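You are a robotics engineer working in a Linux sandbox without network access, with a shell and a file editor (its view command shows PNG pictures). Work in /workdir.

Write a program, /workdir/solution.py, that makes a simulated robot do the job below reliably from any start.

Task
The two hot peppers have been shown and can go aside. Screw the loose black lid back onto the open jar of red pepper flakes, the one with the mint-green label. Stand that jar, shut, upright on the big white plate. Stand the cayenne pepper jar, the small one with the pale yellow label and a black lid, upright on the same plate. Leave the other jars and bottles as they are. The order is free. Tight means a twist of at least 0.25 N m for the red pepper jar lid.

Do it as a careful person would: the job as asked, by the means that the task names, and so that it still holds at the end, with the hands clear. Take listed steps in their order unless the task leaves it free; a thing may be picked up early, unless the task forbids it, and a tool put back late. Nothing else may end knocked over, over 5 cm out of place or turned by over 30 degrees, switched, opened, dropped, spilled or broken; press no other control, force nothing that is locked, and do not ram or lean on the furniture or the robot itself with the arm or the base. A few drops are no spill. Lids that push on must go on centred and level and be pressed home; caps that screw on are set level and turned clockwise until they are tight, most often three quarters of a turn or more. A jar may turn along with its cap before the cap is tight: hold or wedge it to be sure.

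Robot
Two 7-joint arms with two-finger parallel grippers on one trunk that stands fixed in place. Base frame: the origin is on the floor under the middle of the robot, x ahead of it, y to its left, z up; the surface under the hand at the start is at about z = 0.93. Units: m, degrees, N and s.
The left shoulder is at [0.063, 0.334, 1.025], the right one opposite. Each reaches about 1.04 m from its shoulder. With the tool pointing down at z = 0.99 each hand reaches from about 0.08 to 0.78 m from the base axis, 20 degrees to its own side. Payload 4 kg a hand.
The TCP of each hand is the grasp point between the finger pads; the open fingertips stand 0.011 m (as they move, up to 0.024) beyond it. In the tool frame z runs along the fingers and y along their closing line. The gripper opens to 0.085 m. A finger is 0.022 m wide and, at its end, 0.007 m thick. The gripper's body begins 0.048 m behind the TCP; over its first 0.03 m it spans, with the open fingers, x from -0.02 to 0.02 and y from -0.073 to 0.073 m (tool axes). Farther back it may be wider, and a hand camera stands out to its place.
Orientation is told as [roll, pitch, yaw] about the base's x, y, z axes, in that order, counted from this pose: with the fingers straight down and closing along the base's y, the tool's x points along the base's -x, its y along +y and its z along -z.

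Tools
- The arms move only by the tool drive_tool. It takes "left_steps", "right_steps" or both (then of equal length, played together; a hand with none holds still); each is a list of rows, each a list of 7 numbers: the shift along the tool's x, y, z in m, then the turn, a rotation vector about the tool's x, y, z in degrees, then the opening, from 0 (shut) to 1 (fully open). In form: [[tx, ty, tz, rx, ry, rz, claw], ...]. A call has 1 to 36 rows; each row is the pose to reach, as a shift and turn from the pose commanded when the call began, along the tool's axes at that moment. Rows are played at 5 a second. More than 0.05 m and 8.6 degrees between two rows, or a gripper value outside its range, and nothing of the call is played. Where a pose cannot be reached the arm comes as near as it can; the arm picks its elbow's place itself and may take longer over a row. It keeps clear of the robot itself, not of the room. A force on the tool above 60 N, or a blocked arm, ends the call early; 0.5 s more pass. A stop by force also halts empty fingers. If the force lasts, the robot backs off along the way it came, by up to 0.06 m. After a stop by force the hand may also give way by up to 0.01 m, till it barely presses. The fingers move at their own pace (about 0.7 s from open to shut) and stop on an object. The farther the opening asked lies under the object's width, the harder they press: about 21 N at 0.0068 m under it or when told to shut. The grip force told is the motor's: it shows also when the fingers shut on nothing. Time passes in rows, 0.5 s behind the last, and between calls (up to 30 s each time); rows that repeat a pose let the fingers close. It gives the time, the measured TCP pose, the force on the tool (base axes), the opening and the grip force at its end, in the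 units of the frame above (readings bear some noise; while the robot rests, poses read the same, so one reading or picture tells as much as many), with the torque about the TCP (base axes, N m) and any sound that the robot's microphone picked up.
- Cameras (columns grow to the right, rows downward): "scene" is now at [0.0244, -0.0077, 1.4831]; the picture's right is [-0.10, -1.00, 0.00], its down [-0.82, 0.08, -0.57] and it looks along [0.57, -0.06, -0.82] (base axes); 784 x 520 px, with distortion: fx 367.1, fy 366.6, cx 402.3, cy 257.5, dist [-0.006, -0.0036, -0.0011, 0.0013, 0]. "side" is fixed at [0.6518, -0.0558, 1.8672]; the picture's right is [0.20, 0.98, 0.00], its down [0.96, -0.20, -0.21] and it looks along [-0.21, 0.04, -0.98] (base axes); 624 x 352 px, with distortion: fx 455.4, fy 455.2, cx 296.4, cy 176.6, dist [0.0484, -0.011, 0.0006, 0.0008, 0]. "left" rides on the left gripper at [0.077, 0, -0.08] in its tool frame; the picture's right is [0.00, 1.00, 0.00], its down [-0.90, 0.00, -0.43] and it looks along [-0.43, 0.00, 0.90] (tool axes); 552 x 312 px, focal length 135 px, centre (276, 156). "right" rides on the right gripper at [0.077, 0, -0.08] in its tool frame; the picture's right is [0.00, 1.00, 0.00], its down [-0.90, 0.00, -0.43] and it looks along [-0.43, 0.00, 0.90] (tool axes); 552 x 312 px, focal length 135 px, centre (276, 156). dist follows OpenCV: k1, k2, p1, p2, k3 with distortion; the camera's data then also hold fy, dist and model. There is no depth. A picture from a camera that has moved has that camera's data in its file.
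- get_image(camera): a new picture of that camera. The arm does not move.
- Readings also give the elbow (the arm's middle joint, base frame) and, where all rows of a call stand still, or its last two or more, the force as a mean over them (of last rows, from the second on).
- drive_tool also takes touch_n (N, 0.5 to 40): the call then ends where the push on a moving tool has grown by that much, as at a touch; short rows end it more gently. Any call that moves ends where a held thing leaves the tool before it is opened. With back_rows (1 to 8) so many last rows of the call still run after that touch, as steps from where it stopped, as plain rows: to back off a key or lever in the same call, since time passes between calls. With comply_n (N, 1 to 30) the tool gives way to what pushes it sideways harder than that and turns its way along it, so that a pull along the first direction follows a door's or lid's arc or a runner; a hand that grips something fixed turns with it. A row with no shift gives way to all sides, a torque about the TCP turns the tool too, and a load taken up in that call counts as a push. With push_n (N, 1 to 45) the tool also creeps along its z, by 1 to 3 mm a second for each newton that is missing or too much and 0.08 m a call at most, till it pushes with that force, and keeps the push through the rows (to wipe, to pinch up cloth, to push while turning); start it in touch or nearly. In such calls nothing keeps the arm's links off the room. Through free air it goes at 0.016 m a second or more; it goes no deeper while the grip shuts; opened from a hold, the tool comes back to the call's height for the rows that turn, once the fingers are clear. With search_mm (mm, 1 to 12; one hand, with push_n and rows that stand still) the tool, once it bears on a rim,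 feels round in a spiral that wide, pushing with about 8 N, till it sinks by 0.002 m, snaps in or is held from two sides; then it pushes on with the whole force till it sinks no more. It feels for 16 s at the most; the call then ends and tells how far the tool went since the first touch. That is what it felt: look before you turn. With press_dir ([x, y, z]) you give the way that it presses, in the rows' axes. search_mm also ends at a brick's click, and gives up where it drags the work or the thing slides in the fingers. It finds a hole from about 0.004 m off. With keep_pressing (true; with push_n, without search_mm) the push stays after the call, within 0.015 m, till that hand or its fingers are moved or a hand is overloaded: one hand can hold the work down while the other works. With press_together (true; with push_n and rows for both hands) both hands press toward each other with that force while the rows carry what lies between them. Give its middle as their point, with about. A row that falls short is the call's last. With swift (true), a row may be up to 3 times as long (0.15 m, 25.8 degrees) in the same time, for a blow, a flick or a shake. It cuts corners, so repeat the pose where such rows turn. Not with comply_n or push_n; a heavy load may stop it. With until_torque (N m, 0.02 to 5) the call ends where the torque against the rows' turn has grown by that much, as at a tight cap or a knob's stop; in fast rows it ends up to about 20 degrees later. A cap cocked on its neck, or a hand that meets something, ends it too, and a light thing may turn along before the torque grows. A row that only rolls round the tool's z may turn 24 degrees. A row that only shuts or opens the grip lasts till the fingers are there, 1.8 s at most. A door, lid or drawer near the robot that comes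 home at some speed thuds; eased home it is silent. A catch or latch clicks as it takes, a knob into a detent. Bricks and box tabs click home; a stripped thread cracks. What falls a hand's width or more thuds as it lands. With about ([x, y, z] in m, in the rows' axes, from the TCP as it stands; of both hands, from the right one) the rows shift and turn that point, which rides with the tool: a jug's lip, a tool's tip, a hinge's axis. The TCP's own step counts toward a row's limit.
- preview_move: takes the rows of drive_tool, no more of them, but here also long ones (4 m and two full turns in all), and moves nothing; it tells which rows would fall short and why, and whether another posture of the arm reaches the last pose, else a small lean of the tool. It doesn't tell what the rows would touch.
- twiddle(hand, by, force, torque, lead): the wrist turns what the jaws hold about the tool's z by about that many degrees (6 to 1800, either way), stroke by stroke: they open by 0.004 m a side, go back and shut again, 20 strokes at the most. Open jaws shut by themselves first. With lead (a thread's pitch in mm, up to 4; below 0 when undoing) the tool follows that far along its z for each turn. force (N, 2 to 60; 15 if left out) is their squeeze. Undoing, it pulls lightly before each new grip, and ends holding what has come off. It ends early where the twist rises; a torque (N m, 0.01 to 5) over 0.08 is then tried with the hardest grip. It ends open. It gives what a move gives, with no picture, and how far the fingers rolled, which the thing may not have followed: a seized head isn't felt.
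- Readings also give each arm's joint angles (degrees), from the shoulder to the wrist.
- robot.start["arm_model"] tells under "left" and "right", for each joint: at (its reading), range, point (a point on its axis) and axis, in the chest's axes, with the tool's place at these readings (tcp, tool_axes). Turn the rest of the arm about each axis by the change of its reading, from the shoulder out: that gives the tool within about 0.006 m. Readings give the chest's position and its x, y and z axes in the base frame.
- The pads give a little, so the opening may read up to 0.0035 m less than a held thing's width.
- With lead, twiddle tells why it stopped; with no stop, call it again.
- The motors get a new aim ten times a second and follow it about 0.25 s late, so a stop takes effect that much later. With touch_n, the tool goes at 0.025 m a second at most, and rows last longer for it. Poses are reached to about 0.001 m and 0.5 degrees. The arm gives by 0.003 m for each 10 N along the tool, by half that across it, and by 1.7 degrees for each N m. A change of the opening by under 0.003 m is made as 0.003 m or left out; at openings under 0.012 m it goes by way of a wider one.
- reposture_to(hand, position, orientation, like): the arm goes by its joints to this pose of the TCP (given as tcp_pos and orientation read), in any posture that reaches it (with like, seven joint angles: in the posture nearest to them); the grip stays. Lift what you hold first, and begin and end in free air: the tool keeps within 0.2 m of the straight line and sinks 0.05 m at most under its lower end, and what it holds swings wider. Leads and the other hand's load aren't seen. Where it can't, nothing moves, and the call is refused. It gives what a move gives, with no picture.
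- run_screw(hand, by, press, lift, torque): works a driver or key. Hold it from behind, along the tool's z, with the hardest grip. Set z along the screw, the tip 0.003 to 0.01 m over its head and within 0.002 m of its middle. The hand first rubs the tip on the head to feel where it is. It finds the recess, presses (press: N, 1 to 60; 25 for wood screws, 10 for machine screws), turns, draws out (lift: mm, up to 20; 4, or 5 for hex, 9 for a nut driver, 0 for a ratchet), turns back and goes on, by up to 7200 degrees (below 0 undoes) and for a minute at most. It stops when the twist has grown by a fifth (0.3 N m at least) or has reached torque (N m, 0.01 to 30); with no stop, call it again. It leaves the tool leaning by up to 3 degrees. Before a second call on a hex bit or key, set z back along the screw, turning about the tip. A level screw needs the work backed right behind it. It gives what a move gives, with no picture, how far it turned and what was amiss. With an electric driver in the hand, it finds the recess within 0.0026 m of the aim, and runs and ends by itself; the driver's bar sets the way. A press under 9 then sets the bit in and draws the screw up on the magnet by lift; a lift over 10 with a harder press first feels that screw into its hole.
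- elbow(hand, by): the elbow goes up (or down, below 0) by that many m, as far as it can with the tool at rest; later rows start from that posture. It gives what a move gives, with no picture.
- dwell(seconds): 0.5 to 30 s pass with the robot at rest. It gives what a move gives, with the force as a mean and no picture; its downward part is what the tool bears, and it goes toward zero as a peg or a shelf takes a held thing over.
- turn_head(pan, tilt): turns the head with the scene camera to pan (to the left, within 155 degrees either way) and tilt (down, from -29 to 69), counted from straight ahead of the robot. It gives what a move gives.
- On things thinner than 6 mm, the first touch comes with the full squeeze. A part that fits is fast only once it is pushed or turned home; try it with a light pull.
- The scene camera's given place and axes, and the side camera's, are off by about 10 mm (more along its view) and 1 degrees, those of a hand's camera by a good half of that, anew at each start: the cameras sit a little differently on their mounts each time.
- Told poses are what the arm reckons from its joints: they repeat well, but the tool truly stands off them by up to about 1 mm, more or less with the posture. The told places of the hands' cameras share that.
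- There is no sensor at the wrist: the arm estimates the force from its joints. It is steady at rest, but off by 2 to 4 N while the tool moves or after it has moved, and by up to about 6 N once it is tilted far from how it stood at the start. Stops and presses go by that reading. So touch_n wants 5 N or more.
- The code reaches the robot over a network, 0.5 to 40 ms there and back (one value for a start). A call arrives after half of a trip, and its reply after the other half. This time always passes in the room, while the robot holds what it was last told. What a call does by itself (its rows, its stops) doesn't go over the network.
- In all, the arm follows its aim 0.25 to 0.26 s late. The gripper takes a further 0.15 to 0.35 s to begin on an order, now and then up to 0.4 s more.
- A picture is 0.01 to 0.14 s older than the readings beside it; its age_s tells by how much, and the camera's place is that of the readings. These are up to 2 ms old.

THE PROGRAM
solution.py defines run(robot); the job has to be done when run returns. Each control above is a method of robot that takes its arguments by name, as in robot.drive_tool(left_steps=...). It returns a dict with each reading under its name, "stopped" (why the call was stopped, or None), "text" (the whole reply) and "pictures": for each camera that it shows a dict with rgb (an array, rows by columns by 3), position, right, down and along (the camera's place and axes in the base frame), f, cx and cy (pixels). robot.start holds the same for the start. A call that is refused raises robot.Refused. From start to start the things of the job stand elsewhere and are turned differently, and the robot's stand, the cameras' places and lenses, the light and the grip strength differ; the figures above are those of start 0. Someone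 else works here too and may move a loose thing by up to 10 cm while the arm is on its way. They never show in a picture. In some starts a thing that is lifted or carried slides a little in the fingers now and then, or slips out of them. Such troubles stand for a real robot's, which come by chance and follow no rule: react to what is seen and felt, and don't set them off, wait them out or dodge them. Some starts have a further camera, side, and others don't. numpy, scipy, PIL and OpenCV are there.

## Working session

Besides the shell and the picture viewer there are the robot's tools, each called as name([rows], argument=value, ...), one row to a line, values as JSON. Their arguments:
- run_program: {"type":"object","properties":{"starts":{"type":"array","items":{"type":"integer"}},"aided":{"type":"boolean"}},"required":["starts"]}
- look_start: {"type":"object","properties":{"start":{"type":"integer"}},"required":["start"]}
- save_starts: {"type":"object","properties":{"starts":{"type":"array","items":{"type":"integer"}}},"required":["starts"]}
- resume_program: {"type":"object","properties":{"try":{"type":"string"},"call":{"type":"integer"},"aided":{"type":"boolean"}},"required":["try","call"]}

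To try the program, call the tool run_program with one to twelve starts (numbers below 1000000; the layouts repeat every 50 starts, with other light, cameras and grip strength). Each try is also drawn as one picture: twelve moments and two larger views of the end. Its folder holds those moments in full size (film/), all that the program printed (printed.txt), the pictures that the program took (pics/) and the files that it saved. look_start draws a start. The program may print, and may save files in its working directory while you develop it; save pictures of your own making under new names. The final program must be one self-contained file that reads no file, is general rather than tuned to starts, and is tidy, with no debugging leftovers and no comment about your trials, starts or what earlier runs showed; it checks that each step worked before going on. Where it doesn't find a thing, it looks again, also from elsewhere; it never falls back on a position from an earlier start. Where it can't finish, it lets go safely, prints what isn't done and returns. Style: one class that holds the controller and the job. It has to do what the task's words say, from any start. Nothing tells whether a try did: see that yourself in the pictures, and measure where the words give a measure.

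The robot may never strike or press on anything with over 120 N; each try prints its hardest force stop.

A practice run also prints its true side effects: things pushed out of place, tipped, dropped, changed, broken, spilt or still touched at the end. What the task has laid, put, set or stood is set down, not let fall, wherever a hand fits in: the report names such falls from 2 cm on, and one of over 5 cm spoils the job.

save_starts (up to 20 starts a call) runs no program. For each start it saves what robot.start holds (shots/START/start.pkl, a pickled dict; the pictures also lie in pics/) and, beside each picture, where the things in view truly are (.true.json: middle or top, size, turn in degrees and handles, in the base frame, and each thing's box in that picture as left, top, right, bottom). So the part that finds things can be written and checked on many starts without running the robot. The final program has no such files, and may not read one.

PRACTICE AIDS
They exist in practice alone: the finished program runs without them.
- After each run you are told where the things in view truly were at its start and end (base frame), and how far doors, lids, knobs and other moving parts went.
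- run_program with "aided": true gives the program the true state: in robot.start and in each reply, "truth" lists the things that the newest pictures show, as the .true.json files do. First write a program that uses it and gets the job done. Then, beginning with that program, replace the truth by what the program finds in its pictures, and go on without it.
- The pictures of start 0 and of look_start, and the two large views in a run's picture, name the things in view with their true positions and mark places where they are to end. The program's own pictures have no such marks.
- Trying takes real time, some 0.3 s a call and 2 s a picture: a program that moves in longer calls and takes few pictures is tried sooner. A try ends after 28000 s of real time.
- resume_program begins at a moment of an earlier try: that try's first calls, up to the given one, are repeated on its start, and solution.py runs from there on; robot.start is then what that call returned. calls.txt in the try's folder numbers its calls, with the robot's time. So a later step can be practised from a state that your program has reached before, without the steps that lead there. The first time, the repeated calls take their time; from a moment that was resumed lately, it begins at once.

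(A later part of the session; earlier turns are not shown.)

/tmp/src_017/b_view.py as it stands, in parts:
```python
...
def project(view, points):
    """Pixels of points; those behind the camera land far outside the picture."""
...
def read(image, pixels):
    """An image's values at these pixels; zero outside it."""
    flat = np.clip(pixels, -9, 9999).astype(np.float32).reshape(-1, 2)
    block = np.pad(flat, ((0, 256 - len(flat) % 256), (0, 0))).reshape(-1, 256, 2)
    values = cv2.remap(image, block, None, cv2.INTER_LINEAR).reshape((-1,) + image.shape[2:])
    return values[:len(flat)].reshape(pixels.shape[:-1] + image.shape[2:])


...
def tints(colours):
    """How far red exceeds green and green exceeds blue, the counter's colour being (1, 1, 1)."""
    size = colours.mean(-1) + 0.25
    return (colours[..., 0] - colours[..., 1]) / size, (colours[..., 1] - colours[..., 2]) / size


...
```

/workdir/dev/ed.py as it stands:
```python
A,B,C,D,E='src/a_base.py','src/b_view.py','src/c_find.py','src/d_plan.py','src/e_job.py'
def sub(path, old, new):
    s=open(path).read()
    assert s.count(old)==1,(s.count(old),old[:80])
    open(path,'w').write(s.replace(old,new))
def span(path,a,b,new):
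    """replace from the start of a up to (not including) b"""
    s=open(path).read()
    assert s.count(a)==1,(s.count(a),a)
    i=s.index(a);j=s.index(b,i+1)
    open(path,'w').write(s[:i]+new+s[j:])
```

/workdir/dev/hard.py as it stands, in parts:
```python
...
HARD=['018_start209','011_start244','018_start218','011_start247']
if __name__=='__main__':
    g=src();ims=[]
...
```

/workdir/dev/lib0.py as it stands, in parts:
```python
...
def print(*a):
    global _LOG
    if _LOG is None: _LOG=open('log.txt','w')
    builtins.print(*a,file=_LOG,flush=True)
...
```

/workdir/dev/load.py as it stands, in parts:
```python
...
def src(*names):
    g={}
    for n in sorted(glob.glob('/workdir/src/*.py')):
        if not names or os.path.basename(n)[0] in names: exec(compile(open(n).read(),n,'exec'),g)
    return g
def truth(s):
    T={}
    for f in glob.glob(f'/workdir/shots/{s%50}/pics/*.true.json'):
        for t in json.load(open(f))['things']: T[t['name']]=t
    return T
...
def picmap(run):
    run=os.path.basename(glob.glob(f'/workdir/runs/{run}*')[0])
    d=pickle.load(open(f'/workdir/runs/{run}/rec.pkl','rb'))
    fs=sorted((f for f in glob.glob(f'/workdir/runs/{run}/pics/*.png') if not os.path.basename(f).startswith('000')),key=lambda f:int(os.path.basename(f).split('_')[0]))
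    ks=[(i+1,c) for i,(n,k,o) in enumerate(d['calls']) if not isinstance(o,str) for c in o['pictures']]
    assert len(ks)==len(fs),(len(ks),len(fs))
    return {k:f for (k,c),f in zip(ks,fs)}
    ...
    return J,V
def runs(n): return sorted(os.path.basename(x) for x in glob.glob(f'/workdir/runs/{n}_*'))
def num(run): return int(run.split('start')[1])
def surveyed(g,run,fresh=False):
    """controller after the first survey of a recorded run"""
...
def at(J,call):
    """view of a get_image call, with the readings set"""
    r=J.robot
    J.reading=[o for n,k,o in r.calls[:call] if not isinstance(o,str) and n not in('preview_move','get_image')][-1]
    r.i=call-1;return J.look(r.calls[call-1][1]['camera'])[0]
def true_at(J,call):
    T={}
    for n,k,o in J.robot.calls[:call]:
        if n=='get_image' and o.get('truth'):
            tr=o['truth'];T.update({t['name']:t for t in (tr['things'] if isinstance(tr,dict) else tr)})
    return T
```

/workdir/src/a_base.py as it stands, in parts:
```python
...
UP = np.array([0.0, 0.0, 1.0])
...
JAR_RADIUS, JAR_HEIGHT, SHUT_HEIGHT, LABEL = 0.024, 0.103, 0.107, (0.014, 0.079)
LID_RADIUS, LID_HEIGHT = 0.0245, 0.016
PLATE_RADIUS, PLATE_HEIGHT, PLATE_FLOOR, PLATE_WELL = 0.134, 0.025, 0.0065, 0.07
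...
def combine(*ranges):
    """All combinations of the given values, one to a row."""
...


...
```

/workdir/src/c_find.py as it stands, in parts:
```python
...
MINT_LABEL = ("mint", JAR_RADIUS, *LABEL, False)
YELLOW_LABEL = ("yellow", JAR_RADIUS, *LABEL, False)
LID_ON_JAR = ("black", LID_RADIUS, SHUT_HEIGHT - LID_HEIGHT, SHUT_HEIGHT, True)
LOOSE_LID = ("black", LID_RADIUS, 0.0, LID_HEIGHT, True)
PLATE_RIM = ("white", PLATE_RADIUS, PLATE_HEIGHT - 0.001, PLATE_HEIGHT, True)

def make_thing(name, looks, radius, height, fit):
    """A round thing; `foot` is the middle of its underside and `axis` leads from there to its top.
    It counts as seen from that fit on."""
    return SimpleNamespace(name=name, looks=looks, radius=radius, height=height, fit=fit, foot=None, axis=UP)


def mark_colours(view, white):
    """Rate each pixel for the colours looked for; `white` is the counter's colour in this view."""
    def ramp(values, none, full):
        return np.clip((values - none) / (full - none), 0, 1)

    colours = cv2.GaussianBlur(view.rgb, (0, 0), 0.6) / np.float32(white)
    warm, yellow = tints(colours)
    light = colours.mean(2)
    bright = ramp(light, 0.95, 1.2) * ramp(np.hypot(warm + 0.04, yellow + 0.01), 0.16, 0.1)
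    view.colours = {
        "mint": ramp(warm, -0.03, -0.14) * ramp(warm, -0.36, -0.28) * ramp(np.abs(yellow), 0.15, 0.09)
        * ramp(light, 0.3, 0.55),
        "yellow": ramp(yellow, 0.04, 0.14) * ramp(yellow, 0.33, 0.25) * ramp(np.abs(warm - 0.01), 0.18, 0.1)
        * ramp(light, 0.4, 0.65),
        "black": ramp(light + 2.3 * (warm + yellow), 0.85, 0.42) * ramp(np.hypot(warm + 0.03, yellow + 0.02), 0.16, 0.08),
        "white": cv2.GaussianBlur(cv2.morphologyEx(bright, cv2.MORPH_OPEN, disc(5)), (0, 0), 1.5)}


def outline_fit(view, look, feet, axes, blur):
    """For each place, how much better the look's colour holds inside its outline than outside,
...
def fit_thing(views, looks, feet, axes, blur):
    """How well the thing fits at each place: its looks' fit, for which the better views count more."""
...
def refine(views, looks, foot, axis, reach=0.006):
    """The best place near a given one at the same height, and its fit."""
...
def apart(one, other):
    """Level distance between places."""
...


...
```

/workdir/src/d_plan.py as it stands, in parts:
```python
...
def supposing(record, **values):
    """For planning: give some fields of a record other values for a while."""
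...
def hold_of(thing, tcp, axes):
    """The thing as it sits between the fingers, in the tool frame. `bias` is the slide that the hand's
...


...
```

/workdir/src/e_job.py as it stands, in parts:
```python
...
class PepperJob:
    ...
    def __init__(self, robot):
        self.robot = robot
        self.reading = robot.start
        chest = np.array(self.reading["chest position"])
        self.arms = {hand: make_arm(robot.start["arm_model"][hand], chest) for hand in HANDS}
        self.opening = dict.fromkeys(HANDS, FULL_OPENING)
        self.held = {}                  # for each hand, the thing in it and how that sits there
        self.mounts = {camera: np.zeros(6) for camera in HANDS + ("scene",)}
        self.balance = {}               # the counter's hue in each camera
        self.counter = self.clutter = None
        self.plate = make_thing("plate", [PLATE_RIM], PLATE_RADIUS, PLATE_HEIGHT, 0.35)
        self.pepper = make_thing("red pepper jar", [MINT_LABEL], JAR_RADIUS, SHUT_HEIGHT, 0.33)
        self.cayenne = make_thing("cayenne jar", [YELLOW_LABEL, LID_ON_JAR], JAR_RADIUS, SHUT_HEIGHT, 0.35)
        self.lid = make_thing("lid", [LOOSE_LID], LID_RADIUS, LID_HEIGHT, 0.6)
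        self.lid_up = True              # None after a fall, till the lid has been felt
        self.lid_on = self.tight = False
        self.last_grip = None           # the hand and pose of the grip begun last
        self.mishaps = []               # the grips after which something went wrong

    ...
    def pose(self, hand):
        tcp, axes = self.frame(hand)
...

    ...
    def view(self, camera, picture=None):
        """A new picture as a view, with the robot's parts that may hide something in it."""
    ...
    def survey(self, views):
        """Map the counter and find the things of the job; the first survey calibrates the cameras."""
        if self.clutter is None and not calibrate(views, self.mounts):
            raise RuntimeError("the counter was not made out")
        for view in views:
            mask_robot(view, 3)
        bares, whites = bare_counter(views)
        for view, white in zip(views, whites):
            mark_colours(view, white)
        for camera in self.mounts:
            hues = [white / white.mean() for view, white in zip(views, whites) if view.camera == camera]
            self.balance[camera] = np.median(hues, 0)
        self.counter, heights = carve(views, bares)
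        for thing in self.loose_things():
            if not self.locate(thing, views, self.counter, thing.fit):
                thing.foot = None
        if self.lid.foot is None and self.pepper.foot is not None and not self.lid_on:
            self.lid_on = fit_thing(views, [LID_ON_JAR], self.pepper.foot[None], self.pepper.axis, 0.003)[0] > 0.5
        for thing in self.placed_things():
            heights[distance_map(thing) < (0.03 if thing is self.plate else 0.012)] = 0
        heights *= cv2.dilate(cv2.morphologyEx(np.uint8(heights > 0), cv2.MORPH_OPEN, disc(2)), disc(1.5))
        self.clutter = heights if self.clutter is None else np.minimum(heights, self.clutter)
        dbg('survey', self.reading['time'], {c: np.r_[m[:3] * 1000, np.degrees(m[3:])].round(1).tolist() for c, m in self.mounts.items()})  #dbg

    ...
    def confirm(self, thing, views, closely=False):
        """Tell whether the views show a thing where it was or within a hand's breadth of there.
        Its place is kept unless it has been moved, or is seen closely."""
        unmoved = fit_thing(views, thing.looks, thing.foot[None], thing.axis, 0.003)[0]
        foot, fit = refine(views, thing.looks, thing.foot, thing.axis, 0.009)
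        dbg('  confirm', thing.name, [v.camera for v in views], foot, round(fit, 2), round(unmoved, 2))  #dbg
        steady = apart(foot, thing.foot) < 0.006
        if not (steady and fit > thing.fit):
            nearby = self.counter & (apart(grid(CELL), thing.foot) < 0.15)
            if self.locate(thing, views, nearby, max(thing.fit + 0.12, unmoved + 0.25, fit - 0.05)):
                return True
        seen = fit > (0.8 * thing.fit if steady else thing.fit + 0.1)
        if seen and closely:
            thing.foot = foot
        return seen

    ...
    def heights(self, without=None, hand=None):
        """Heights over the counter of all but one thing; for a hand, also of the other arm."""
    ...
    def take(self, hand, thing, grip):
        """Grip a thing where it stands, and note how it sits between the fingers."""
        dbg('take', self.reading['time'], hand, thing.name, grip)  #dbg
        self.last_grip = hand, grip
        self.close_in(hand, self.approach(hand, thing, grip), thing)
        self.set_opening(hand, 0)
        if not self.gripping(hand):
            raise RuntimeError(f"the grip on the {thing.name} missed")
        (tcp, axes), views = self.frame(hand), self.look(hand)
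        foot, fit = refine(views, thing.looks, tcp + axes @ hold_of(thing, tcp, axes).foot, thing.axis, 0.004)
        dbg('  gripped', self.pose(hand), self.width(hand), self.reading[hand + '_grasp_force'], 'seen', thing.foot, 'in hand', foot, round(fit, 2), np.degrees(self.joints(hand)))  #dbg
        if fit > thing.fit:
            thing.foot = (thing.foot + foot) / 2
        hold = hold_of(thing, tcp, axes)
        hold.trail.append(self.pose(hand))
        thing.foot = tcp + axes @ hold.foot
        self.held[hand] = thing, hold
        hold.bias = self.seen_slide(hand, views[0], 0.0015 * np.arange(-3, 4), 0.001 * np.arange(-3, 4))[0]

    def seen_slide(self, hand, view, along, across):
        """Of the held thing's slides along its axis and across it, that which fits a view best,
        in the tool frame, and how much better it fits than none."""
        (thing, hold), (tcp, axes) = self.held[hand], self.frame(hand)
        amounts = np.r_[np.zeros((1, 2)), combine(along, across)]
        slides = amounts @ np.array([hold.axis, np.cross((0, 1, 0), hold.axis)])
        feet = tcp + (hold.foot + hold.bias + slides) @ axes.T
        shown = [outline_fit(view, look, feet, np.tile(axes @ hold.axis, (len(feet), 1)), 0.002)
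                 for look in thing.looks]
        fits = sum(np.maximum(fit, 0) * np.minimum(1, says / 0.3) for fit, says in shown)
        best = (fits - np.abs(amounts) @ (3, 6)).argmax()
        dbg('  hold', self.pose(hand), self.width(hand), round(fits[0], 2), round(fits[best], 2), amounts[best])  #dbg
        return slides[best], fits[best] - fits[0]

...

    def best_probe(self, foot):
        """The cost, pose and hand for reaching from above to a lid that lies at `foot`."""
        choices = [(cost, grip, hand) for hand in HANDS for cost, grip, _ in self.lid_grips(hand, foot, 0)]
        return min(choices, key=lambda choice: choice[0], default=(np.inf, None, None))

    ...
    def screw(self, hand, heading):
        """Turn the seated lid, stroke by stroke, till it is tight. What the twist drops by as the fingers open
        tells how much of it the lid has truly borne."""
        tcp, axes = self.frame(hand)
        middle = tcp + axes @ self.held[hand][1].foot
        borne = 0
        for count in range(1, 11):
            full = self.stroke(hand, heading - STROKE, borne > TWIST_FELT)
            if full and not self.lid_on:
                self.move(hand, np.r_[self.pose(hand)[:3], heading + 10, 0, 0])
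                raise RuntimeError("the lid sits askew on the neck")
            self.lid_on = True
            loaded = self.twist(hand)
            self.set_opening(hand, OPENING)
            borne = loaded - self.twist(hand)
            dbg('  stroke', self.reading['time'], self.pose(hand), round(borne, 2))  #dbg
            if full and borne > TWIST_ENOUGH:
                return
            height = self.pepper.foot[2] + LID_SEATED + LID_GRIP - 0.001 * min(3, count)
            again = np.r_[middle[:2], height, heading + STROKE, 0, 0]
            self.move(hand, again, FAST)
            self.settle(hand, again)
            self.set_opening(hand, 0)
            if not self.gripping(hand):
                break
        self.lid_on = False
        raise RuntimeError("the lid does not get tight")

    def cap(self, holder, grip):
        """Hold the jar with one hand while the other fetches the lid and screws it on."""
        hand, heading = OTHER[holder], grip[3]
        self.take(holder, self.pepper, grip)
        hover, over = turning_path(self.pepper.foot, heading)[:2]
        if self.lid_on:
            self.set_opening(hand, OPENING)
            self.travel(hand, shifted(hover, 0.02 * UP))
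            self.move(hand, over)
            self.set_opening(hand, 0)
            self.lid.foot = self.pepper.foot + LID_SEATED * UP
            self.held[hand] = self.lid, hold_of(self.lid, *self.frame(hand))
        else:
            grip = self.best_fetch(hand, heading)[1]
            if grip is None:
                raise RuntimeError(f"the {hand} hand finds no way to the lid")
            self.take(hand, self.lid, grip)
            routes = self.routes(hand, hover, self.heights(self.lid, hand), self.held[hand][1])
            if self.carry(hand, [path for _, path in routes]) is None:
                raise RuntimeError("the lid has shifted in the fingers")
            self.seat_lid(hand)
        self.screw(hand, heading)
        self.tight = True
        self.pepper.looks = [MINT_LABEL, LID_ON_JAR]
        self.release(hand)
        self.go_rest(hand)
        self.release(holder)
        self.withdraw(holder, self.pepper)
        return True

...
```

run_program(starts=[294,297], aided=true)

```text
start 294: the program ran to its end; ended at 955 s after 629 calls; force stops 0; side effects: none; picture: runs/021_start294/film.png
truly, at the start (base frame, m): red pepper jar middle [0.294, 0.038, 0.982], turned -13.0 degrees; dinner plate middle [0.787, 0.114, 0.942], turned -176.0 degrees; cayenne pepper jar middle [0.603, -0.182, 0.982], turned -17.0 degrees; olive oil bottle cap middle [0.322, -0.204, 1.19], turned 92.0 degrees; avocado oil bottle cap middle [0.372, -0.144, 1.196], turned 88.0 degrees; balsamic vinegar bottle cap middle [0.463, 0.055, 1.187], turned 87.0 degrees; oregano jar lid middle [0.428, 0.168, 1.027], turned 104.0 degrees; sea salt canister lid middle [0.312, -0.041, 1.136], turned 93.0 degrees; pepper grinder cap middle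 [0.392, 0.216, 1.037], turned 90.0 degrees; balsamic vinegar bottle middle [0.463, 0.055, 1.062], turned 87.0 degrees; white wine vinegar bottle cap middle [0.459, -0.009, 1.188], turned 95.0 degrees; grinder head middle [0.392, 0.216, 1.022], turned to -0.0 degrees (shut 0.0, open 360.0); avocado oil bottle middle [0.372, -0.144, 1.067], turned 88.0 degrees; olive oil bottle middle [0.322, -0.207, 1.064], turned 92.0 degrees; garlic powder jar lid middle [0.337, 0.26, 1.032], turned 86.0 degrees; oregano jar middle [0.428, 0.168, 0.981], turned 104.0 degrees
truly, at the end (base frame, m): red pepper jar middle [0.294, 0.038, 0.982], turned -13.0 degrees; dinner plate middle [0.787, 0.114, 0.942], turned -176.0 degrees; cayenne pepper jar middle [0.805, 0.148, 0.988], turned -2.0 degrees; curry powder jar lid middle [0.515, 0.355, 1.036], turned 88.0 degrees; turmeric jar lid middle [0.412, 0.321, 1.042], turned 58.0 degrees; stone ground mustard bottle cap middle [0.523, 0.29, 1.086], turned 88.0 degrees; curry powder jar middle [0.515, 0.355, 0.985], turned 88.0 degrees; olive oil bottle cap middle [0.322, -0.211, 1.189], turned 92.0 degrees; turmeric jar middle [0.412, 0.321, 0.988], turned 58.0 degrees; garlic powder jar lid middle [0.337, 0.26, 1.032], turned 86.0 degrees; stone ground mustard bottle middle [0.523, 0.29, 1.011], turned 88.0 degrees
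truly, parts that move: grinder head turns from 0 (shut) to 360 (open) degrees: -0 at the start, -0 to -0 on the way, -0 at the end; spice drawer slides from 0 (shut) to 380 (open) mm: 0 at the start, 0 to 0 on the way, 0 at the end
Trouble: the cayenne jar is not where it was
Trouble: the cayenne jar is not where it was
Trouble: the cayenne jar is not where it was
Trouble: the cayenne jar is not where it was
Trouble: the cayenne jar is not where it was
Trouble: the cayenne jar is not where it was
Trouble: the red pepper jar is not where it was
Trouble: the red pepper jar is not where it was
Trouble: the red pepper jar is not where it was
Trouble: the red pepper jar is not where it was
Trouble: the red pepper jar is not where it was
Trouble: the red pepper jar is not where it was
Trouble: the red pepper jar is not where it was
Trouble: the red pepper jar is not where it was
Trouble: the red pepper jar is not where it was
Trouble: the red pepper jar is not where it was
Trouble: the red pepper jar is not where it was
Trouble: the red pepper jar is not where it was
Trouble: the red pepper jar is not where it was
Trouble: the red pepper jar is not where it was
Trouble: the red pepper jar is not where it was
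Trouble: the red pepper jar is not where it was
Trouble: the red pepper jar is not where it was
Trouble: the red pepper jar is not where it was
Trouble: the red pepper jar is not where it was
Trouble: the red pepper jar is not where it was
Trouble: the red pepper jar is not where it was
Trouble: the red pepper jar is not where it was
Trouble: the red pepper jar is not where it was
Not done: screwing the lid onto the red pepper jar
Not done: standing the red pepper jar on the plate

start 297: the program ran to its end; ended at 459 s after 426 calls; force stops 0; side effects: none; picture: runs/021_start297/film.png
truly, at the start (base frame, m): red pepper jar middle [0.928, 0.0, 0.982], turned 53.0 degrees; dinner plate middle [0.374, -0.278, 0.942], turned -131.0 degrees; cayenne pepper jar middle [0.571, 0.253, 0.982], turned 162.0 degrees; seasoned salt jar cap middle [0.657, -0.165, 0.998], turned -88.0 degrees; cayenne pepper jar lid middle [0.571, 0.253, 1.029], turned 162.0 degrees; seasoned salt jar middle [0.657, -0.165, 0.965], turned -88.0 degrees; stone ground mustard bottle cap middle [0.726, -0.24, 1.086], turned -92.0 degrees; dijon mustard bottle cap middle [0.728, -0.166, 1.045], turned -89.0 degrees; red pepper jar lid middle [0.55, 0.13, 0.938], turned -90.0 degrees; cajun seasoning jar lid middle [0.728, -0.101, 1.027], turned -90.0 degrees; stone ground mustard bottle middle [0.726, -0.24, 1.011], turned -92.0 degrees; dijon mustard bottle middle [0.728, -0.166, 0.991], turned -89.0 degrees; curry powder jar lid middle [0.735, -0.305, 1.036], turned -92.0 degrees; cajun seasoning jar middle [0.728, -0.101, 0.98], turned -90.0 degrees; curry powder jar middle [0.735, -0.305, 0.985], turned -92.0 degrees; balsamic vinegar bottle cap middle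 [0.786, -0.005, 1.187], turned -93.0 degrees
truly, at the end (base frame, m): red pepper jar middle [0.928, 0.0, 0.982], turned 53.0 degrees; dinner plate middle [0.374, -0.278, 0.942], turned -131.0 degrees; cayenne pepper jar middle [0.338, -0.3, 0.988], turned 117.0 degrees; cayenne pepper jar lid middle [0.338, -0.3, 1.035], turned 117.0 degrees
truly, parts that move: grinder head turns from 0 (shut) to 360 (open) degrees: -0 at the start, -0 to -0 on the way, -0 at the end
Trouble: something has been moved
Not done: screwing the lid onto the red pepper jar
Not done: standing the red pepper jar on the plate
```

```bash
cd /workdir && grep -E 'take|confirm (cay|red).*\[.(left|right).\] |TRUE.*jar \(' runs/021_start294/log.txt | sed 's/  */ /g' | cut -c1-130 | head -34; cat dev/t12.py; python3 - <<'EOF'
import pickle
d=pickle.load(open('/workdir/runs/021_start294/rec.pkl','rb'))
C=d['calls'];print([(i+1,k['camera']) for i,(n,k,o) in enumerate(C) if n=='get_image' and i>52 and C[i-1][0]=='drive_tool' and C[i+1][0]!='get_image'][:16])
EOF
```

```text
 TRUE 5 red pepper jar ([0.294, 0.038, 0.982], 0) -13.0
 TRUE 5 cayenne pepper jar ([0.603, -0.182, 0.982], 0) -17.0
take 46.5 left cayenne jar [ 0.6029 -0.1816 1.008 -15. 25. 0. ]
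 confirm cayenne jar ['left'] [ 0.6039 -0.1826 0.93 ] 0.28 0.26
take 88.9 left cayenne jar [ 0.6029 -0.1826 1.008 -15. 25. 0. ]
 confirm cayenne jar ['left'] [ 0.6036 -0.1819 0.93 ] 0.26 0.27
take 118.8 left cayenne jar [ 0.6033 -0.1816 1.008 -15. 25. 0. ]
 confirm cayenne jar ['left'] [ 0.6039 -0.1823 0.93 ] 0.28 0.26
take 146.5 left cayenne jar [ 0.6029 -0.1819 1.008 -15. 25. 0. ]
 confirm cayenne jar ['left'] [ 0.6039 -0.1826 0.93 ] 0.28 0.28
take 173.2 left cayenne jar [ 0.6029 -0.1826 1.008 -15. 25. 0. ]
 confirm cayenne jar ['left'] [ 0.6043 -0.1829 0.93 ] 0.25 0.26
take 197.0 left cayenne jar [ 0.6029 -0.1816 1.008 -15. 25. 0. ]
 confirm cayenne jar ['left'] [ 0.6036 -0.1823 0.93 ] 0.27 0.26
take 224.7 left cayenne jar [ 0.6033 -0.1819 1.014 -45. 25. 0. ]
 confirm cayenne jar ['left'] [ 0.6039 -0.1833 0.93 ] 0.29 0.29
 TRUE 168 cayenne pepper jar ([0.646, -0.112, 0.989], 0) -14.0
 TRUE 171 cayenne pepper jar ([0.693, -0.034, 1.01], 0) -10.0
 TRUE 174 cayenne pepper jar ([0.751, 0.06, 1.013], 0) -6.0
 TRUE 177 cayenne pepper jar ([0.806, 0.15, 1.001], 0) -2.0
 TRUE 186 cayenne pepper jar ([0.805, 0.148, 0.988], 0) -2.0
take 273.7 left red pepper jar [ 0.2948 0.0371 1. -90. 45. 0. ]
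 confirm red pepper jar ['left'] [0.2862 0.0271 0.93 ] 0.03 0.0
take 300.3 left red pepper jar [ 0.2955 0.0374 1. -90. 45. 0. ]
 confirm red pepper jar ['left'] [0.2855 0.0271 0.93 ] 0.04 0.0
take 327.6 left red pepper jar [ 0.2955 0.0377 1. -90. 45. 0. ]
 confirm red pepper jar ['left'] [0.2855 0.0264 0.93 ] 0.03 0.0
take 356.2 left red pepper jar [ 0.2955 0.0374 1. -90. 45. 0. ]
 confirm red pepper jar ['left'] [0.2855 0.0264 0.93 ] 0.04 0.0
take 385.3 left red pepper jar [ 0.2955 0.0377 1. -90. 45. 0. ]
 confirm red pepper jar ['left'] [0.2855 0.0271 0.93 ] 0.06 0.0
take 413.8 left red pepper jar [ 0.2955 0.0377 1. -90. 45. 0. ]
 confirm red pepper jar ['left'] [0.2862 0.0277 0.93 ] 0.06 0.0
take 440.7 left red pepper jar [ 0.2955 0.0374 1. -90. 45. 0. ]
import sys;sys.path.insert(0,'dev')
from load import *
g=src();g['dbg']=lambda *a:None
J,V=surveyed(g,sys.argv[1])
out=[];M=picmap(sys.argv[1])
for c in map(int,sys.argv[3:]):
    c=min(k for k in M if k>=c)
    v=at(J,c);im=v.rgb[...,::-1]*(0.5+0.5*v.clear[...,None])
    out.append(np.hstack([cv2.resize(x,(552,330)) for x in (im,np.repeat(v.colours[sys.argv[2]][...,None],3,2)*255)]))
out=np.vstack(out) if len(out)<4 else np.hstack([np.vstack(out[:len(out)//2]),np.vstack(out[len(out)//2:])])
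cv2.imwrite('pics/v.png',cv2.resize(out.astype(np.uint8),None,fx=.75,fy=.75,interpolation=cv2.INTER_AREA))
[(63, 'left'), (80, 'left'), (97, 'left'), (114, 'left'), (129, 'left'), (146, 'left'), (162, 'left'), (165, 'left'), (201, 'left'), (221, 'left'), (239, 'left'), (259, 'left'), (279, 'left'), (299, 'left'), (319, 'left'), (337, 'left')]
```

```bash
cd /workdir && cat > dev/t17.py <<'EOF'
import sys;sys.path.insert(0,'dev')
from load import *
g=src();g['dbg']=lambda *a:None
J,V=surveyed(g,sys.argv[1])
out=[];M=picmap(sys.argv[1])
for a in sys.argv[2:]:
    c,col=a.split(':');c=max(k for k in M if k<=int(c) and J.robot.calls[k-1][1]['camera']!='scene')
    v=at(J,c);im=v.rgb[...,::-1]*(0.5+0.5*v.clear[...,None])
    out.append(np.hstack([x[60:312,126:426] for x in (im,np.repeat(v.colours[col][...,None],3,2)*255,np.repeat(v.colours['black'][...,None],3,2)*255)]))
cv2.imwrite('pics/v.png',cv2.resize(np.vstack(out).astype(np.uint8),None,fx=1.3,fy=1.3,interpolation=cv2.INTER_CUBIC))
EOF
python3 dev/t17.py 021_start294 63:yellow 199:mint 201:mint; grep -E 'confirm red.*scene|locate red' runs/021_start294/log.txt | sed -n '1p;28,34p' | cut -c1-120
```

```text
  locate red pepper jar [0.2948 0.0371 0.93  ] [0. 0. 1.] 0.47
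  confirm red pepper jar ['left', 'scene'] [0.2955 0.0374 0.93  ] 0.57 0.63
  locate red pepper jar [0.3025 0.0268 0.954 ] [-0.6691  0.7431  0.    ] 0.1
  confirm red pepper jar ['scene', 'left', 'right'] [0.2955 0.0374 0.93  ] 0.61 0.67
  confirm red pepper jar ['left', 'scene'] [0.2955 0.0377 0.93  ] 0.57 0.64
  confirm red pepper jar ['left', 'scene'] [0.2955 0.0377 0.93  ] 0.57 0.64
  locate red pepper jar [0.2293 0.0395 0.954 ] [ 0.9986 -0.0523  0.    ] 0.09
  confirm red pepper jar ['scene', 'left', 'right'] [0.2955 0.0374 0.93  ] 0.6 0.66
```

View /workdir/pics/v.png

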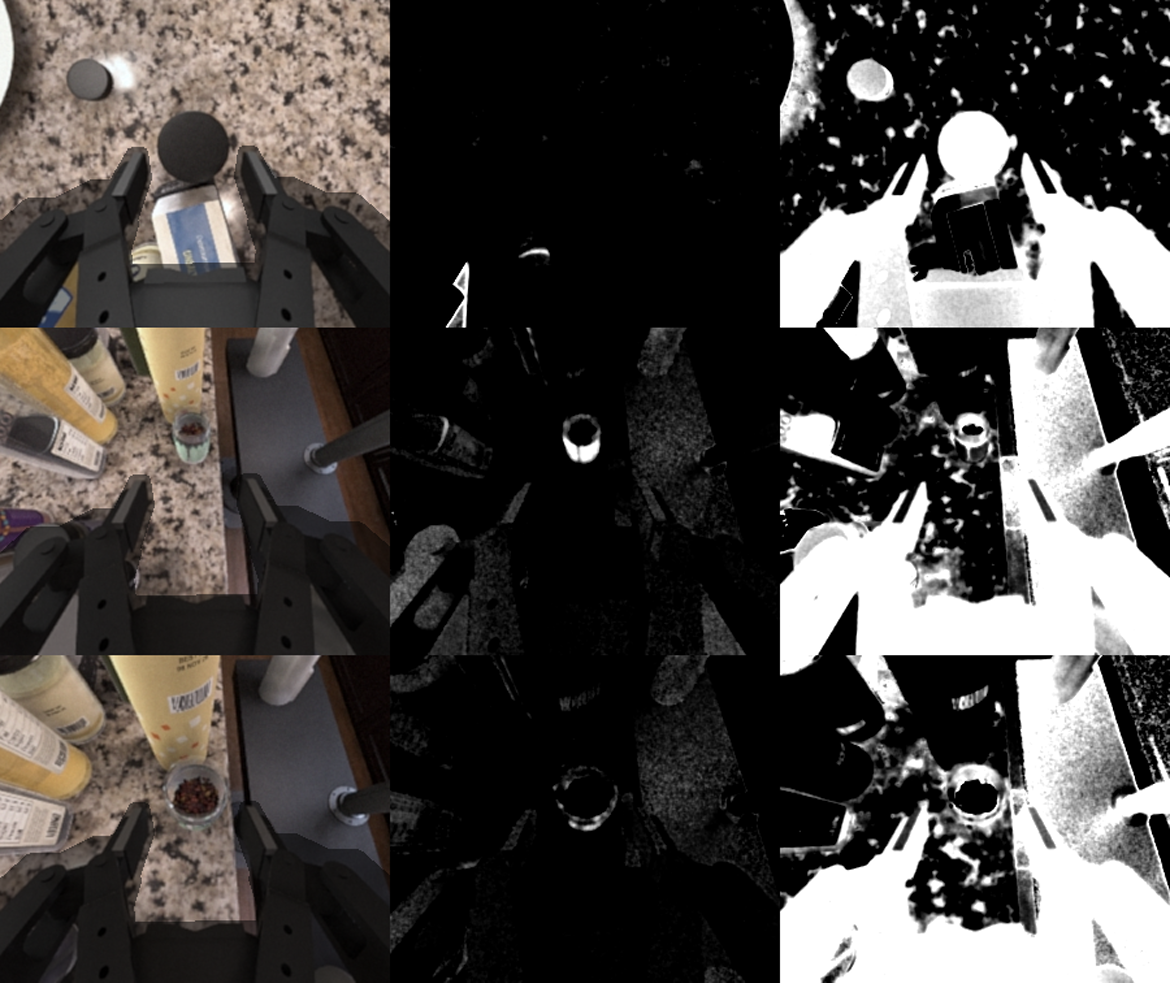

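```bash
cd /workdir && cat > dev/closes.py <<'EOF'
"""dataset of near views of unheld things with truth: /tmp/closes.pkl"""
import sys;sys.path.insert(0,'dev')
from load import *
g=src();g['dbg']=lambda *a:None
f='/tmp/closes.pkl';D=pickle.load(open(f,'rb')) if os.path.exists(f) else {}
for run in sum([runs(a) for a in sys.argv[1:]],[]):
    if run in D: continue
    J,V=surveyed(g,run);out=[];last=None;seen=set()
    for i,(n,k,o) in enumerate(J.robot.calls):
        if isinstance(o,str) or n=='preview_move':continue
        if n!='get_image': last=o;continue
        h=k['camera']
        if h=='scene' or i<53 or not o.get('truth'):continue
        T=true_at(J,i+1);p=np.array(last[h+'_tcp_pos'])
        nm=min(['red pepper jar','cayenne pepper jar'],key=lambda n:np.linalg.norm(T[n]['centre']-p) if n in T else 9)
        c=np.array(T[nm]['centre']);key=(nm,tuple(p.round(2)))
        if np.linalg.norm(c-p)>.2 or T[nm].get('tilt',0)>3 or key in seen or last[h+'_grasp_force']>10 and (c[2]>.984 or np.linalg.norm(c-p)>.04):continue
        seen.add(key);v=at(J,i+1)
        L=T.get(nm+' lid');shut='cay' in nm or L is not None and abs(np.linalg.norm(L['centre']-c)-.047)<.004
        small=dict(vars(v));small['colours']=None;small['rgb']=v.rgb.astype(np.uint8);small['clear']=v.clear.astype(np.uint8)
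        bare=g['grid'](g['CELL'])[J.counter&(J.heights()==0)];px=g['project'](v,bare);light=g['read'](v.rgb,px).mean(1)[g['read'](v.clear,px)>.99]
        out.append(dict(call=i+1,name=nm,shut=shut,view=small,white=J.balance[h]*np.median(light if len(light)>200 else v.rgb),pose=J.pose(h),held=last[h+'_grasp_force']>10,foot=c-(0,0,.0515)))
    D[run]=out;print(run,len(out),end=' ',flush=True)
    pickle.dump(D,open(f,'wb'))
EOF
python3 dev/closes.py 021 018_start209 020_start33 020_start34 019_start31; cat > dev/t18.py <<'EOF'
import sys;sys.path.insert(0,'dev')
from load import *
from types import SimpleNamespace as NS
g=src();globals().update({k:v for k,v in g.items() if not k.startswith('__')})
D=pickle.load(open('/tmp/closes.pkl','rb'))
def mk(e):
    v=NS(**e['view']);v.rgb=v.rgb.astype(np.float32);v.clear=v.clear.astype(np.float32);mark_colours(v,e['white']);return v
if __name__=='__main__':
  T=[]
  for run,S in D.items():
    for e in S:
        if e['shut']:continue
        v=mk(e);off=apart(v.place,e['foot'])
        if off>.08: continue
        c=cv2.GaussianBlur(v.rgb,(0,0),1.5)/np.float32(e['white']);w,y=tints(c)
        px=project(v,e['foot']+.07*UP+combine([-.005,0,.005],[-.005,0,.005],[0]))
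        print(run[-3:],e['call'],round(e['pose'][4]),'off %.3f'%off,'warm',read(w,px).mean().round(2),'yel',read(y,px).mean().round(2),'light',read(c.mean(2),px).mean().round(2))
        p=project(v,(e['foot']+.08*UP)[None])[0].astype(int);sl=np.s_[p[1]-55:p[1]+55,p[0]-55:p[0]+55]
        T.append(np.vstack([v.rgb[sl][...,::-1],np.repeat(np.clip((w[sl]-.05)/.15,0,1)[...,None],3,2)*255]))
  T=[t for t in T if t.shape==(220,110,3)][:24];T+=[T[0]*0]*(24-len(T))
  cv2.imwrite('pics/v.png',np.vstack([np.hstack(T[:12]),np.hstack(T[12:])]).astype(np.uint8))
EOF
python3 dev/t18.py | head -30
```

```text
021_start294 10 021_start297 5 294 201 45 off 0.032 warm 0.23 yel 0.02 light 0.25
294 357 45 off 0.033 warm 0.2 yel 0.02 light 0.25
```

View /workdir/pics/v.png

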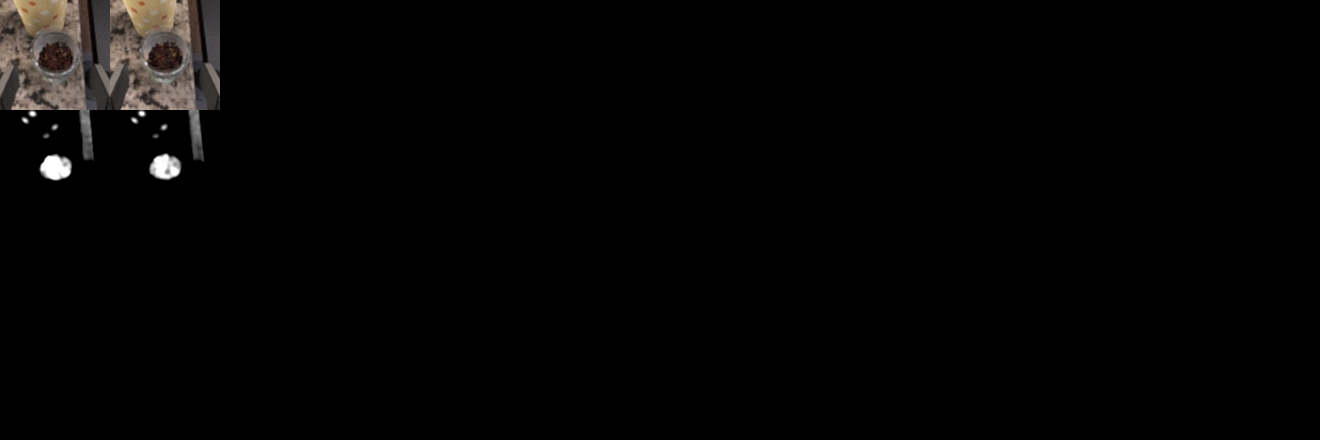

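```bash
cd /workdir && sed -i "s#glob.glob(f'/workdir/runs/{n}_\*')#glob.glob(f'/workdir/runs/{n}*')#" dev/load.py && python3 dev/closes.py 018_start209 020_start33 020_start34 019_start31; cat > dev/t19.py <<'EOF'
from t18 import *
R=[]
for run,S in D.items():
    for e in S:
        if e['shut']:continue
        v=mk(e);off=apart(v.place,e['foot'])
        if off>.1: continue
        c=cv2.GaussianBlur(v.rgb,(0,0),1.2)/np.float32(e['white']);w,y=tints(c)
        v.colours['red']=np.clip((w-.04)/.1,0,1)*np.clip((.75-c.mean(2))/.25,0,1)
        best=max((refine([v],[('red',r,h-.001,h,True)],e['foot'],UP,.003)[1],r,h) for r in(.014,.016,.018,.02) for h in(.06,.07,.08,.09))
        f,fit=refine([v],[('red',.017,.079,.08,True)],e['foot'],UP,.009)
        lab=outline_fit(v,MINT_LABEL,e['foot'][None],UP[None],.003)
        print(run[-3:],e['call'],round(e['pose'][4]),'off %.3f'%off,np.round(best,3),'fit %.2f'%fit,((f-e['foot'])[:2]*1000).round(1),'label',np.ravel(lab).round(2))
EOF
python3 dev/t19.py | head -40
```

```text
018_start209 6 020_start333 16 020_start336 17 020_start339 15 020_start343 16 020_start345 17 020_start349 17 019_start310 17 019_start311 18 019_start312 19 019_start314 16 019_start315 14 294 198 45 off 0.099 [0.429 0.014 0.07 ] fit 0.30 [  0.  -10.3] label [0.53 0.74]
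294 201 45 off 0.032 [0.867 0.014 0.09 ] fit 0.68 [ 1. -2.] label [0.16 0.  ]
294 216 45 off 0.098 [0.371 0.014 0.07 ] fit 0.26 [-0.3  8.7] label [0.51 0.74]
294 357 45 off 0.033 [0.887 0.014 0.09 ] fit 0.68 [0.3 3. ] label [0.15 0.  ]
209 115 45 off 0.081 [0.652 0.014 0.07 ] fit 0.44 [ 0.7 -5. ] label [0.51 0.71]
209 120 45 off 0.037 [0.891 0.014 0.09 ] fit 0.71 [1.  3.7] label [0.52 0.  ]
209 194 45 off 0.004 [0.986 0.018 0.07 ] fit 0.94 [ 0.  -0.3] label [-0.03  0.  ]
209 351 25 off 0.018 [0.693 0.016 0.09 ] fit 0.65 [-1.3  3. ] label [0.03 0.  ]
333 82 75 off 0.067 [0.129 0.014 0.06 ] fit 0.09 [-2.   8.7] label [0.33 0.59]
333 117 75 off 0.067 [0.249 0.014 0.07 ] fit 0.18 [ -6.3 -11.3] label [0.4  0.69]
336 111 75 off 0.060 [0.514 0.014 0.07 ] fit 0.39 [-1.7  2. ] label [0.24 0.78]
336 140 75 off 0.081 [0.465 0.014 0.08 ] fit 0.42 [ 4.  -2.7] label [0.37 0.94]
336 150 75 off 0.059 [0.587 0.014 0.07 ] fit 0.39 [-5.7  8.7] label [0.28 0.79]
339 77 75 off 0.072 [0.302 0.014 0.06 ] fit 0.24 [-4.3  2.3] label [0.3  0.48]
339 120 76 off 0.060 [0.292 0.014 0.07 ] fit 0.19 [-9.3  6. ] label [0.65 1.  ]
343 81 75 off 0.072 [0.341 0.014 0.07 ] fit 0.27 [-0.3  4.7] label [0.14 0.43]
343 108 75 off 0.097 [0.204 0.014 0.06 ] fit 0.13 [0.3 0.7] label [0.58 2.  ]
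343 112 75 off 0.054 [0.113 0.018 0.07 ] fit 0.10 [-2.7 -1.7] label [0.57 1.04]
345 79 75 off 0.060 [0.338 0.014 0.06 ] fit 0.24 [-8.3  2.7] label [0.42 0.92]
345 119 75 off 0.057 [0.246 0.014 0.06 ] fit 0.17 [-1.  -9.7] label [0.63 0.96]
349 72 75 off 0.062 [0.582 0.016 0.07 ] fit 0.50 [-10.    9.3] label [0.08 0.93]
349 100 75 off 0.095 [0.444 0.014 0.07 ] fit 0.33 [0. 2.] label [0.53 2.  ]
349 105 75 off 0.055 [0.61  0.014 0.07 ] fit 0.35 [-6.  -8.7] label [0.59 1.06]
310 99 60 off 0.057 [0.448 0.014 0.07 ] fit 0.31 [8.3 2.3] label [0.56 1.42]
310 103 60 off 0.024 [0.852 0.016 0.07 ] fit 0.69 [-0.7  0. ] label [0.02 0.  ]
310 133 75 off 0.081 [0.445 0.014 0.08 ] fit 0.38 [ 5.3 -0.7] label [0.53 1.01]
310 143 75 off 0.062 [0.267 0.014 0.07 ] fit 0.20 [-5. -1.] label [0.71 0.95]
311 102 75 off 0.071 [0.487 0.014 0.06 ] fit 0.34 [-6.7 11.3] label [0.2  0.42]
311 105 75 off 0.079 [0.508 0.014 0.06 ] fit 0.39 [-3.  1.] label [0.48 0.75]
311 109 75 off 0.078 [0.493 0.014 0.06 ] fit 0.38 [-3. -1.] label [0.43 0.64]
311 137 75 off 0.069 [0.512 0.014 0.07 ] fit 0.41 [-0.3 -4. ] label [0.31 0.48]
312 84 75 off 0.093 [0.327 0.014 0.07 ] fit 0.20 [0.3 2. ] label [0.68 2.  ]
312 89 75 off 0.053 [0.327 0.014 0.06 ] fit 0.24 [ 6.3 12. ] label [0.58 1.09]
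312 125 75 off 0.056 [0.171 0.014 0.07 ] fit 0.15 [-1.  -0.3] label [0.41 1.  ]
314 78 45 off 0.084 [0.44  0.014 0.06 ] fit 0.23 [ 4.  -6.3] label [0.58 0.83]
314 83 45 off 0.038 [0.78  0.014 0.08 ] fit 0.59 [ 2.  -0.3] label [0.54 0.12]
314 86 45 off 0.007 [0.993 0.014 0.09 ] fit 0.87 [2.3 2. ] label [0.04 0.  ]
314 124 75 off 0.096 [0.296 0.014 0.08 ] fit 0.22 [ 1.7 -1. ] label [0.62 2.  ]
314 129 75 off 0.052 [0.138 0.014 0.06 ] fit 0.10 [-10.7   2.3] label [0.52 0.99]
314 157 75 off 0.052 [0.027 0.02  0.07 ] fit 0.01 [0. 0.] label [0.51 1.04]
```

```bash
cd /workdir && cat > /tmp/e4.py <<'EOF'
import sys;sys.path.insert(0,'dev')
from ed import *
sub(C,'''LID_ON_JAR = (''','''FLAKES = ("red", 0.015, 0.084, 0.085, True)
LID_ON_JAR = (''')
span(C,"def make_thing(","def mark_colours(",'''def make_thing(name, looks, top, radius, height, fit):
    """A round thing; `foot` is the middle of its underside and `axis` leads from there to its top.
    It counts as seen from that fit on."""
    return SimpleNamespace(name=name, looks=looks, top=top, radius=radius, height=height, fit=fit,
                           foot=None, axis=UP)


def looks_in(views, thing):
    """What these views can show of a thing: from right above it, only its top."""
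    above = all(np.linalg.norm(np.cross(view.place - thing.foot, thing.axis)) < 0.042 for view in views)
    return [thing.top] if above else thing.looks


''')
sub(C,'''        "black": ramp(''','''        "red": ramp(cv2.GaussianBlur(warm, (0, 0), 1), 0.04, 0.14) * ramp(light, 0.75, 0.5),
        "black": ramp(''')
span(E,"        self.plate = make_thing(","        self.lid_up = True",'''        self.plate = make_thing("plate", [PLATE_RIM], PLATE_RIM, PLATE_RADIUS, PLATE_HEIGHT, 0.35)
        self.pepper = make_thing("red pepper jar", [MINT_LABEL], FLAKES, JAR_RADIUS, SHUT_HEIGHT, 0.33)
        self.cayenne = make_thing("cayenne jar", [YELLOW_LABEL, LID_ON_JAR], LID_ON_JAR, JAR_RADIUS, SHUT_HEIGHT, 0.35)
        self.lid = make_thing("lid", [LOOSE_LID], LOOSE_LID, LID_RADIUS, LID_HEIGHT, 0.6)
''')
sub(E,'''            self.lid_on = fit_thing(views, [LID_ON_JAR], self.pepper.foot[None], self.pepper.axis, 0.003)[0] > 0.5
''','''            self.note_lid(fit_thing(views, [LID_ON_JAR], self.pepper.foot[None], self.pepper.axis, 0.003)[0] > 0.5)
''')
sub(E,'''            self.lid_on = True
''','''            self.note_lid(True)
''')
sub(E,'''        self.lid_on = False
        raise RuntimeError("the lid does not get tight")''','''        self.note_lid(False)
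        raise RuntimeError("the lid does not get tight")''')
sub(E,'''        self.pepper.looks = [MINT_LABEL, LID_ON_JAR]
''','')
sub(E,'''    def best_probe(''','''    def note_lid(self, on):
        """Note whether the lid is on the jar, which changes the jar's looks."""
        self.lid_on = on
        self.pepper.looks, self.pepper.top = ([MINT_LABEL, LID_ON_JAR], LID_ON_JAR) if on else ([MINT_LABEL], FLAKES)

    def best_probe(''')
sub(E,'''        unmoved = fit_thing(views, thing.looks, thing.foot[None], thing.axis, 0.003)[0]
        foot, fit = refine(views, thing.looks, thing.foot, thing.axis, 0.009)
''','''        looks = looks_in(views, thing)
        unmoved = fit_thing(views, looks, thing.foot[None], thing.axis, 0.003)[0]
        foot, fit = refine(views, looks, thing.foot, thing.axis, 0.009)
''')
sub(E,"refine(views, thing.looks, tcp + axes @ hold_of(thing, tcp, axes).foot, thing.axis, 0.004)","refine(views, looks_in(views, thing), tcp + axes @ hold_of(thing, tcp, axes).foot, thing.axis, 0.004)")
sub(E,'''        feet = tcp + (hold.foot + hold.bias + slides) @ axes.T
        shown = [outline_fit(view, look, feet, np.tile(axes @ hold.axis, (len(feet), 1)), 0.002)
                 for look in thing.looks]
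''','''        feet, axis = tcp + (hold.foot + hold.bias + slides) @ axes.T, axes @ hold.axis
        with supposing(thing, foot=feet[0], axis=axis):
            looks = looks_in([view], thing)
        shown = [outline_fit(view, look, feet, np.tile(axis, (len(feet), 1)), 0.002) for look in looks]
''')
EOF
python3 /tmp/e4.py; grep -v -E 'creep|capping at|every row|rehearse' runs/021_start297/log.txt | sed 's/  */ /g' | grep -B9 -A3 TROUBLE | cut -c1-150; cat > dev/t19.py <<'EOF'
from t18 import *
for run,S in D.items():
    for e in S:
        v=mk(e);off=apart(v.place,e['foot'])
        looks=[MINT_LABEL if 'red' in e['name'] else YELLOW_LABEL]+[LID_ON_JAR]*int(e['shut'])
        th=make_thing('x',looks,LID_ON_JAR if e['shut'] else FLAKES,0,0,0);th.foot=e['foot']
        f,fit=refine([v],looks_in([v],th),e['foot'],UP,.009);err=(f-e['foot'])[:2]*1000
        if (fit<.36 or np.hypot(*err)>3.5 or off<.045) and not e['held']: print(run[-3:],e['call'],e['name'][:3],int(e['shut']),round(e['pose'][4]),'off %.3f fit %.2f'%(off,fit),err.round(1))
EOF
python3 dev/t19.py | head -50
```

```text
serve 47.6 cayenne jar
 option left [ 0.5693 0.2527 0.985 -90. 75. 0. ] 0.0 1.17 to [ 0.353 -0.3115 0.9915 -105. 75. 0. ] rise 0.037
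 option left [ 0.5693 0.2527 0.99 -90. 60. 0. ] 0.04 0.9 to [ 0.3335 -0.2777 0.9965 -90. 60. 0. ] rise 0.037
take 47.6 left cayenne jar [ 0.5693 0.2527 0.99 -90. 60. 0. ]
 confirm cayenne jar ['left', 'scene'] [0.5703 0.2561 0.93 ] 0.63 0.62
 confirm plate ['left', 'scene'] [ 0.3735 -0.2784 0.93 ] 0.81 0.8
 confirm red pepper jar ['left', 'scene'] [ 0.9114 -0.0027 0.93 ] 0.1 -0.02
 locate red pepper jar [ 0.7875 -0.0021 0.93 ] [0. 0. 1.] 0.46
 confirm cayenne jar ['left', 'scene'] [0.5703 0.2561 0.93 ] 0.63 0.67
TROUBLE 112.8 something has been moved
 confirm plate ['scene', 'left', 'right'] [ 0.3735 -0.2784 0.93 ] 0.86 0.85
 confirm red pepper jar ['scene', 'left', 'right'] [ 0.7878 -0.0021 0.93 ] 0.43 0.43
 confirm cayenne jar ['scene', 'left', 'right'] [0.5696 0.2537 0.93 ] 0.62 0.61
294 58 cay 1 25 off 0.010 fit 0.79 [ 0.3 -1.3]
294 63 cay 1 25 off 0.018 fit 0.73 [ 1.  -0.7]
294 157 cay 1 25 off 0.024 fit 0.76 [ 0.3 -0.7]
294 162 cay 1 25 off 0.017 fit 0.77 [ 0.7 -1. ]
294 186 cay 1 25 off 0.021 fit 0.97 [ 0.3 -1. ]
294 201 red 0 45 off 0.032 fit 0.84 [0.3 1.7]
294 357 red 0 45 off 0.033 fit 0.83 [0.3 1.3]
297 135 cay 1 60 off 0.152 fit 0.62 [-2.3  3.3]
209 120 red 0 45 off 0.037 fit 0.87 [0.7 3. ]
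209 351 red 0 25 off 0.018 fit 0.57 [ 4.7 -3.3]
333 74 red 0 75 off 0.202 fit 0.52 [-4.3  1. ]
333 110 red 0 75 off 0.202 fit 0.44 [0.3 6. ]
333 122 red 0 0 off 0.181 fit 0.20 [0.7 5. ]
333 125 red 0 0 off 0.181 fit 0.06 [12.3  9.7]
336 155 red 0 0 off 0.160 fit 0.17 [ 2.  -3.7]
336 158 red 0 0 off 0.157 fit 0.27 [-1.7 -1.3]
339 69 cay 1 75 off 0.129 fit 0.08 [8.3 2.3]
343 121 red 0 0 off 0.211 fit 0.29 [-0.7  3.3]
343 229 red 1 75 off 0.146 fit 0.58 [-2.   3.3]
343 232 red 1 75 off 0.115 fit 0.62 [-2.  3.]
343 269 cay 1 45 off 0.115 fit 0.63 [-4.   0.7]
345 375 cay 1 60 off 0.150 fit 0.71 [1.7 3.3]
349 97 red 0 75 off 0.193 fit 0.67 [4.  1.3]
349 281 cay 1 60 off 0.154 fit 0.53 [-2.  3.]
310 95 red 0 60 off 0.143 fit 0.44 [3.7 2.3]
310 147 red 0 0 off 0.190 fit 0.10 [ 8.  -3.3]
310 152 red 0 0 off 0.192 fit 0.08 [-1.3  3. ]
310 276 red 1 60 off 0.146 fit 0.46 [1.7 5. ]
311 92 red 0 75 off 0.206 fit 0.52 [-3.7 -1.3]
311 120 red 0 76 off 0.206 fit 0.57 [ 4.3 -1. ]
311 142 red 0 0 off 0.171 fit 0.23 [-0.3 -0.7]
311 145 red 0 0 off 0.171 fit 0.08 [-3.  -3.3]
311 279 red 1 60 off 0.158 fit 0.49 [-1.   5.7]
311 287 cay 1 60 off 0.156 fit 0.57 [-3.7  3. ]
311 324 cay 1 60 off 0.159 fit 0.68 [2.  3.3]
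314 83 red 0 45 off 0.038 fit 0.69 [-2.7  5.3]
314 227 red 1 60 off 0.153 fit 0.56 [-2.  4.]
```

```bash
cd /workdir && python3 - <<'EOF'
import sys;sys.path.insert(0,'dev')
from load import *
n=0
for run in runs('01[0-9]_')+runs('02'):
    f=f'runs/{run}/rec.pkl'
    if not os.path.exists(f):continue
    d=pickle.load(open(f,'rb'));T0=truth(num(run));first={};n+=1
    for i,(nm,k,o) in enumerate(d['calls']):
        if isinstance(o,str) or not o.get('truth'):continue
        tr=o['truth'];tr=tr['things'] if isinstance(tr,dict) else tr
        if max(o.get('left_grasp_force',0),o.get('right_grasp_force',0))>10: break
        for t in tr:
            if t['name'] in T0 and 'centre' in t and 'butter' not in t['name'] and np.linalg.norm(np.subtract(t['centre'],T0[t['name']]['centre']))>.006 and t['name'] not in first:
                first[t['name']]=1;print(run,i+1,t['name'],t['centre'],T0[t['name']]['centre'])
print(n)
EOF
```

```text
48
```

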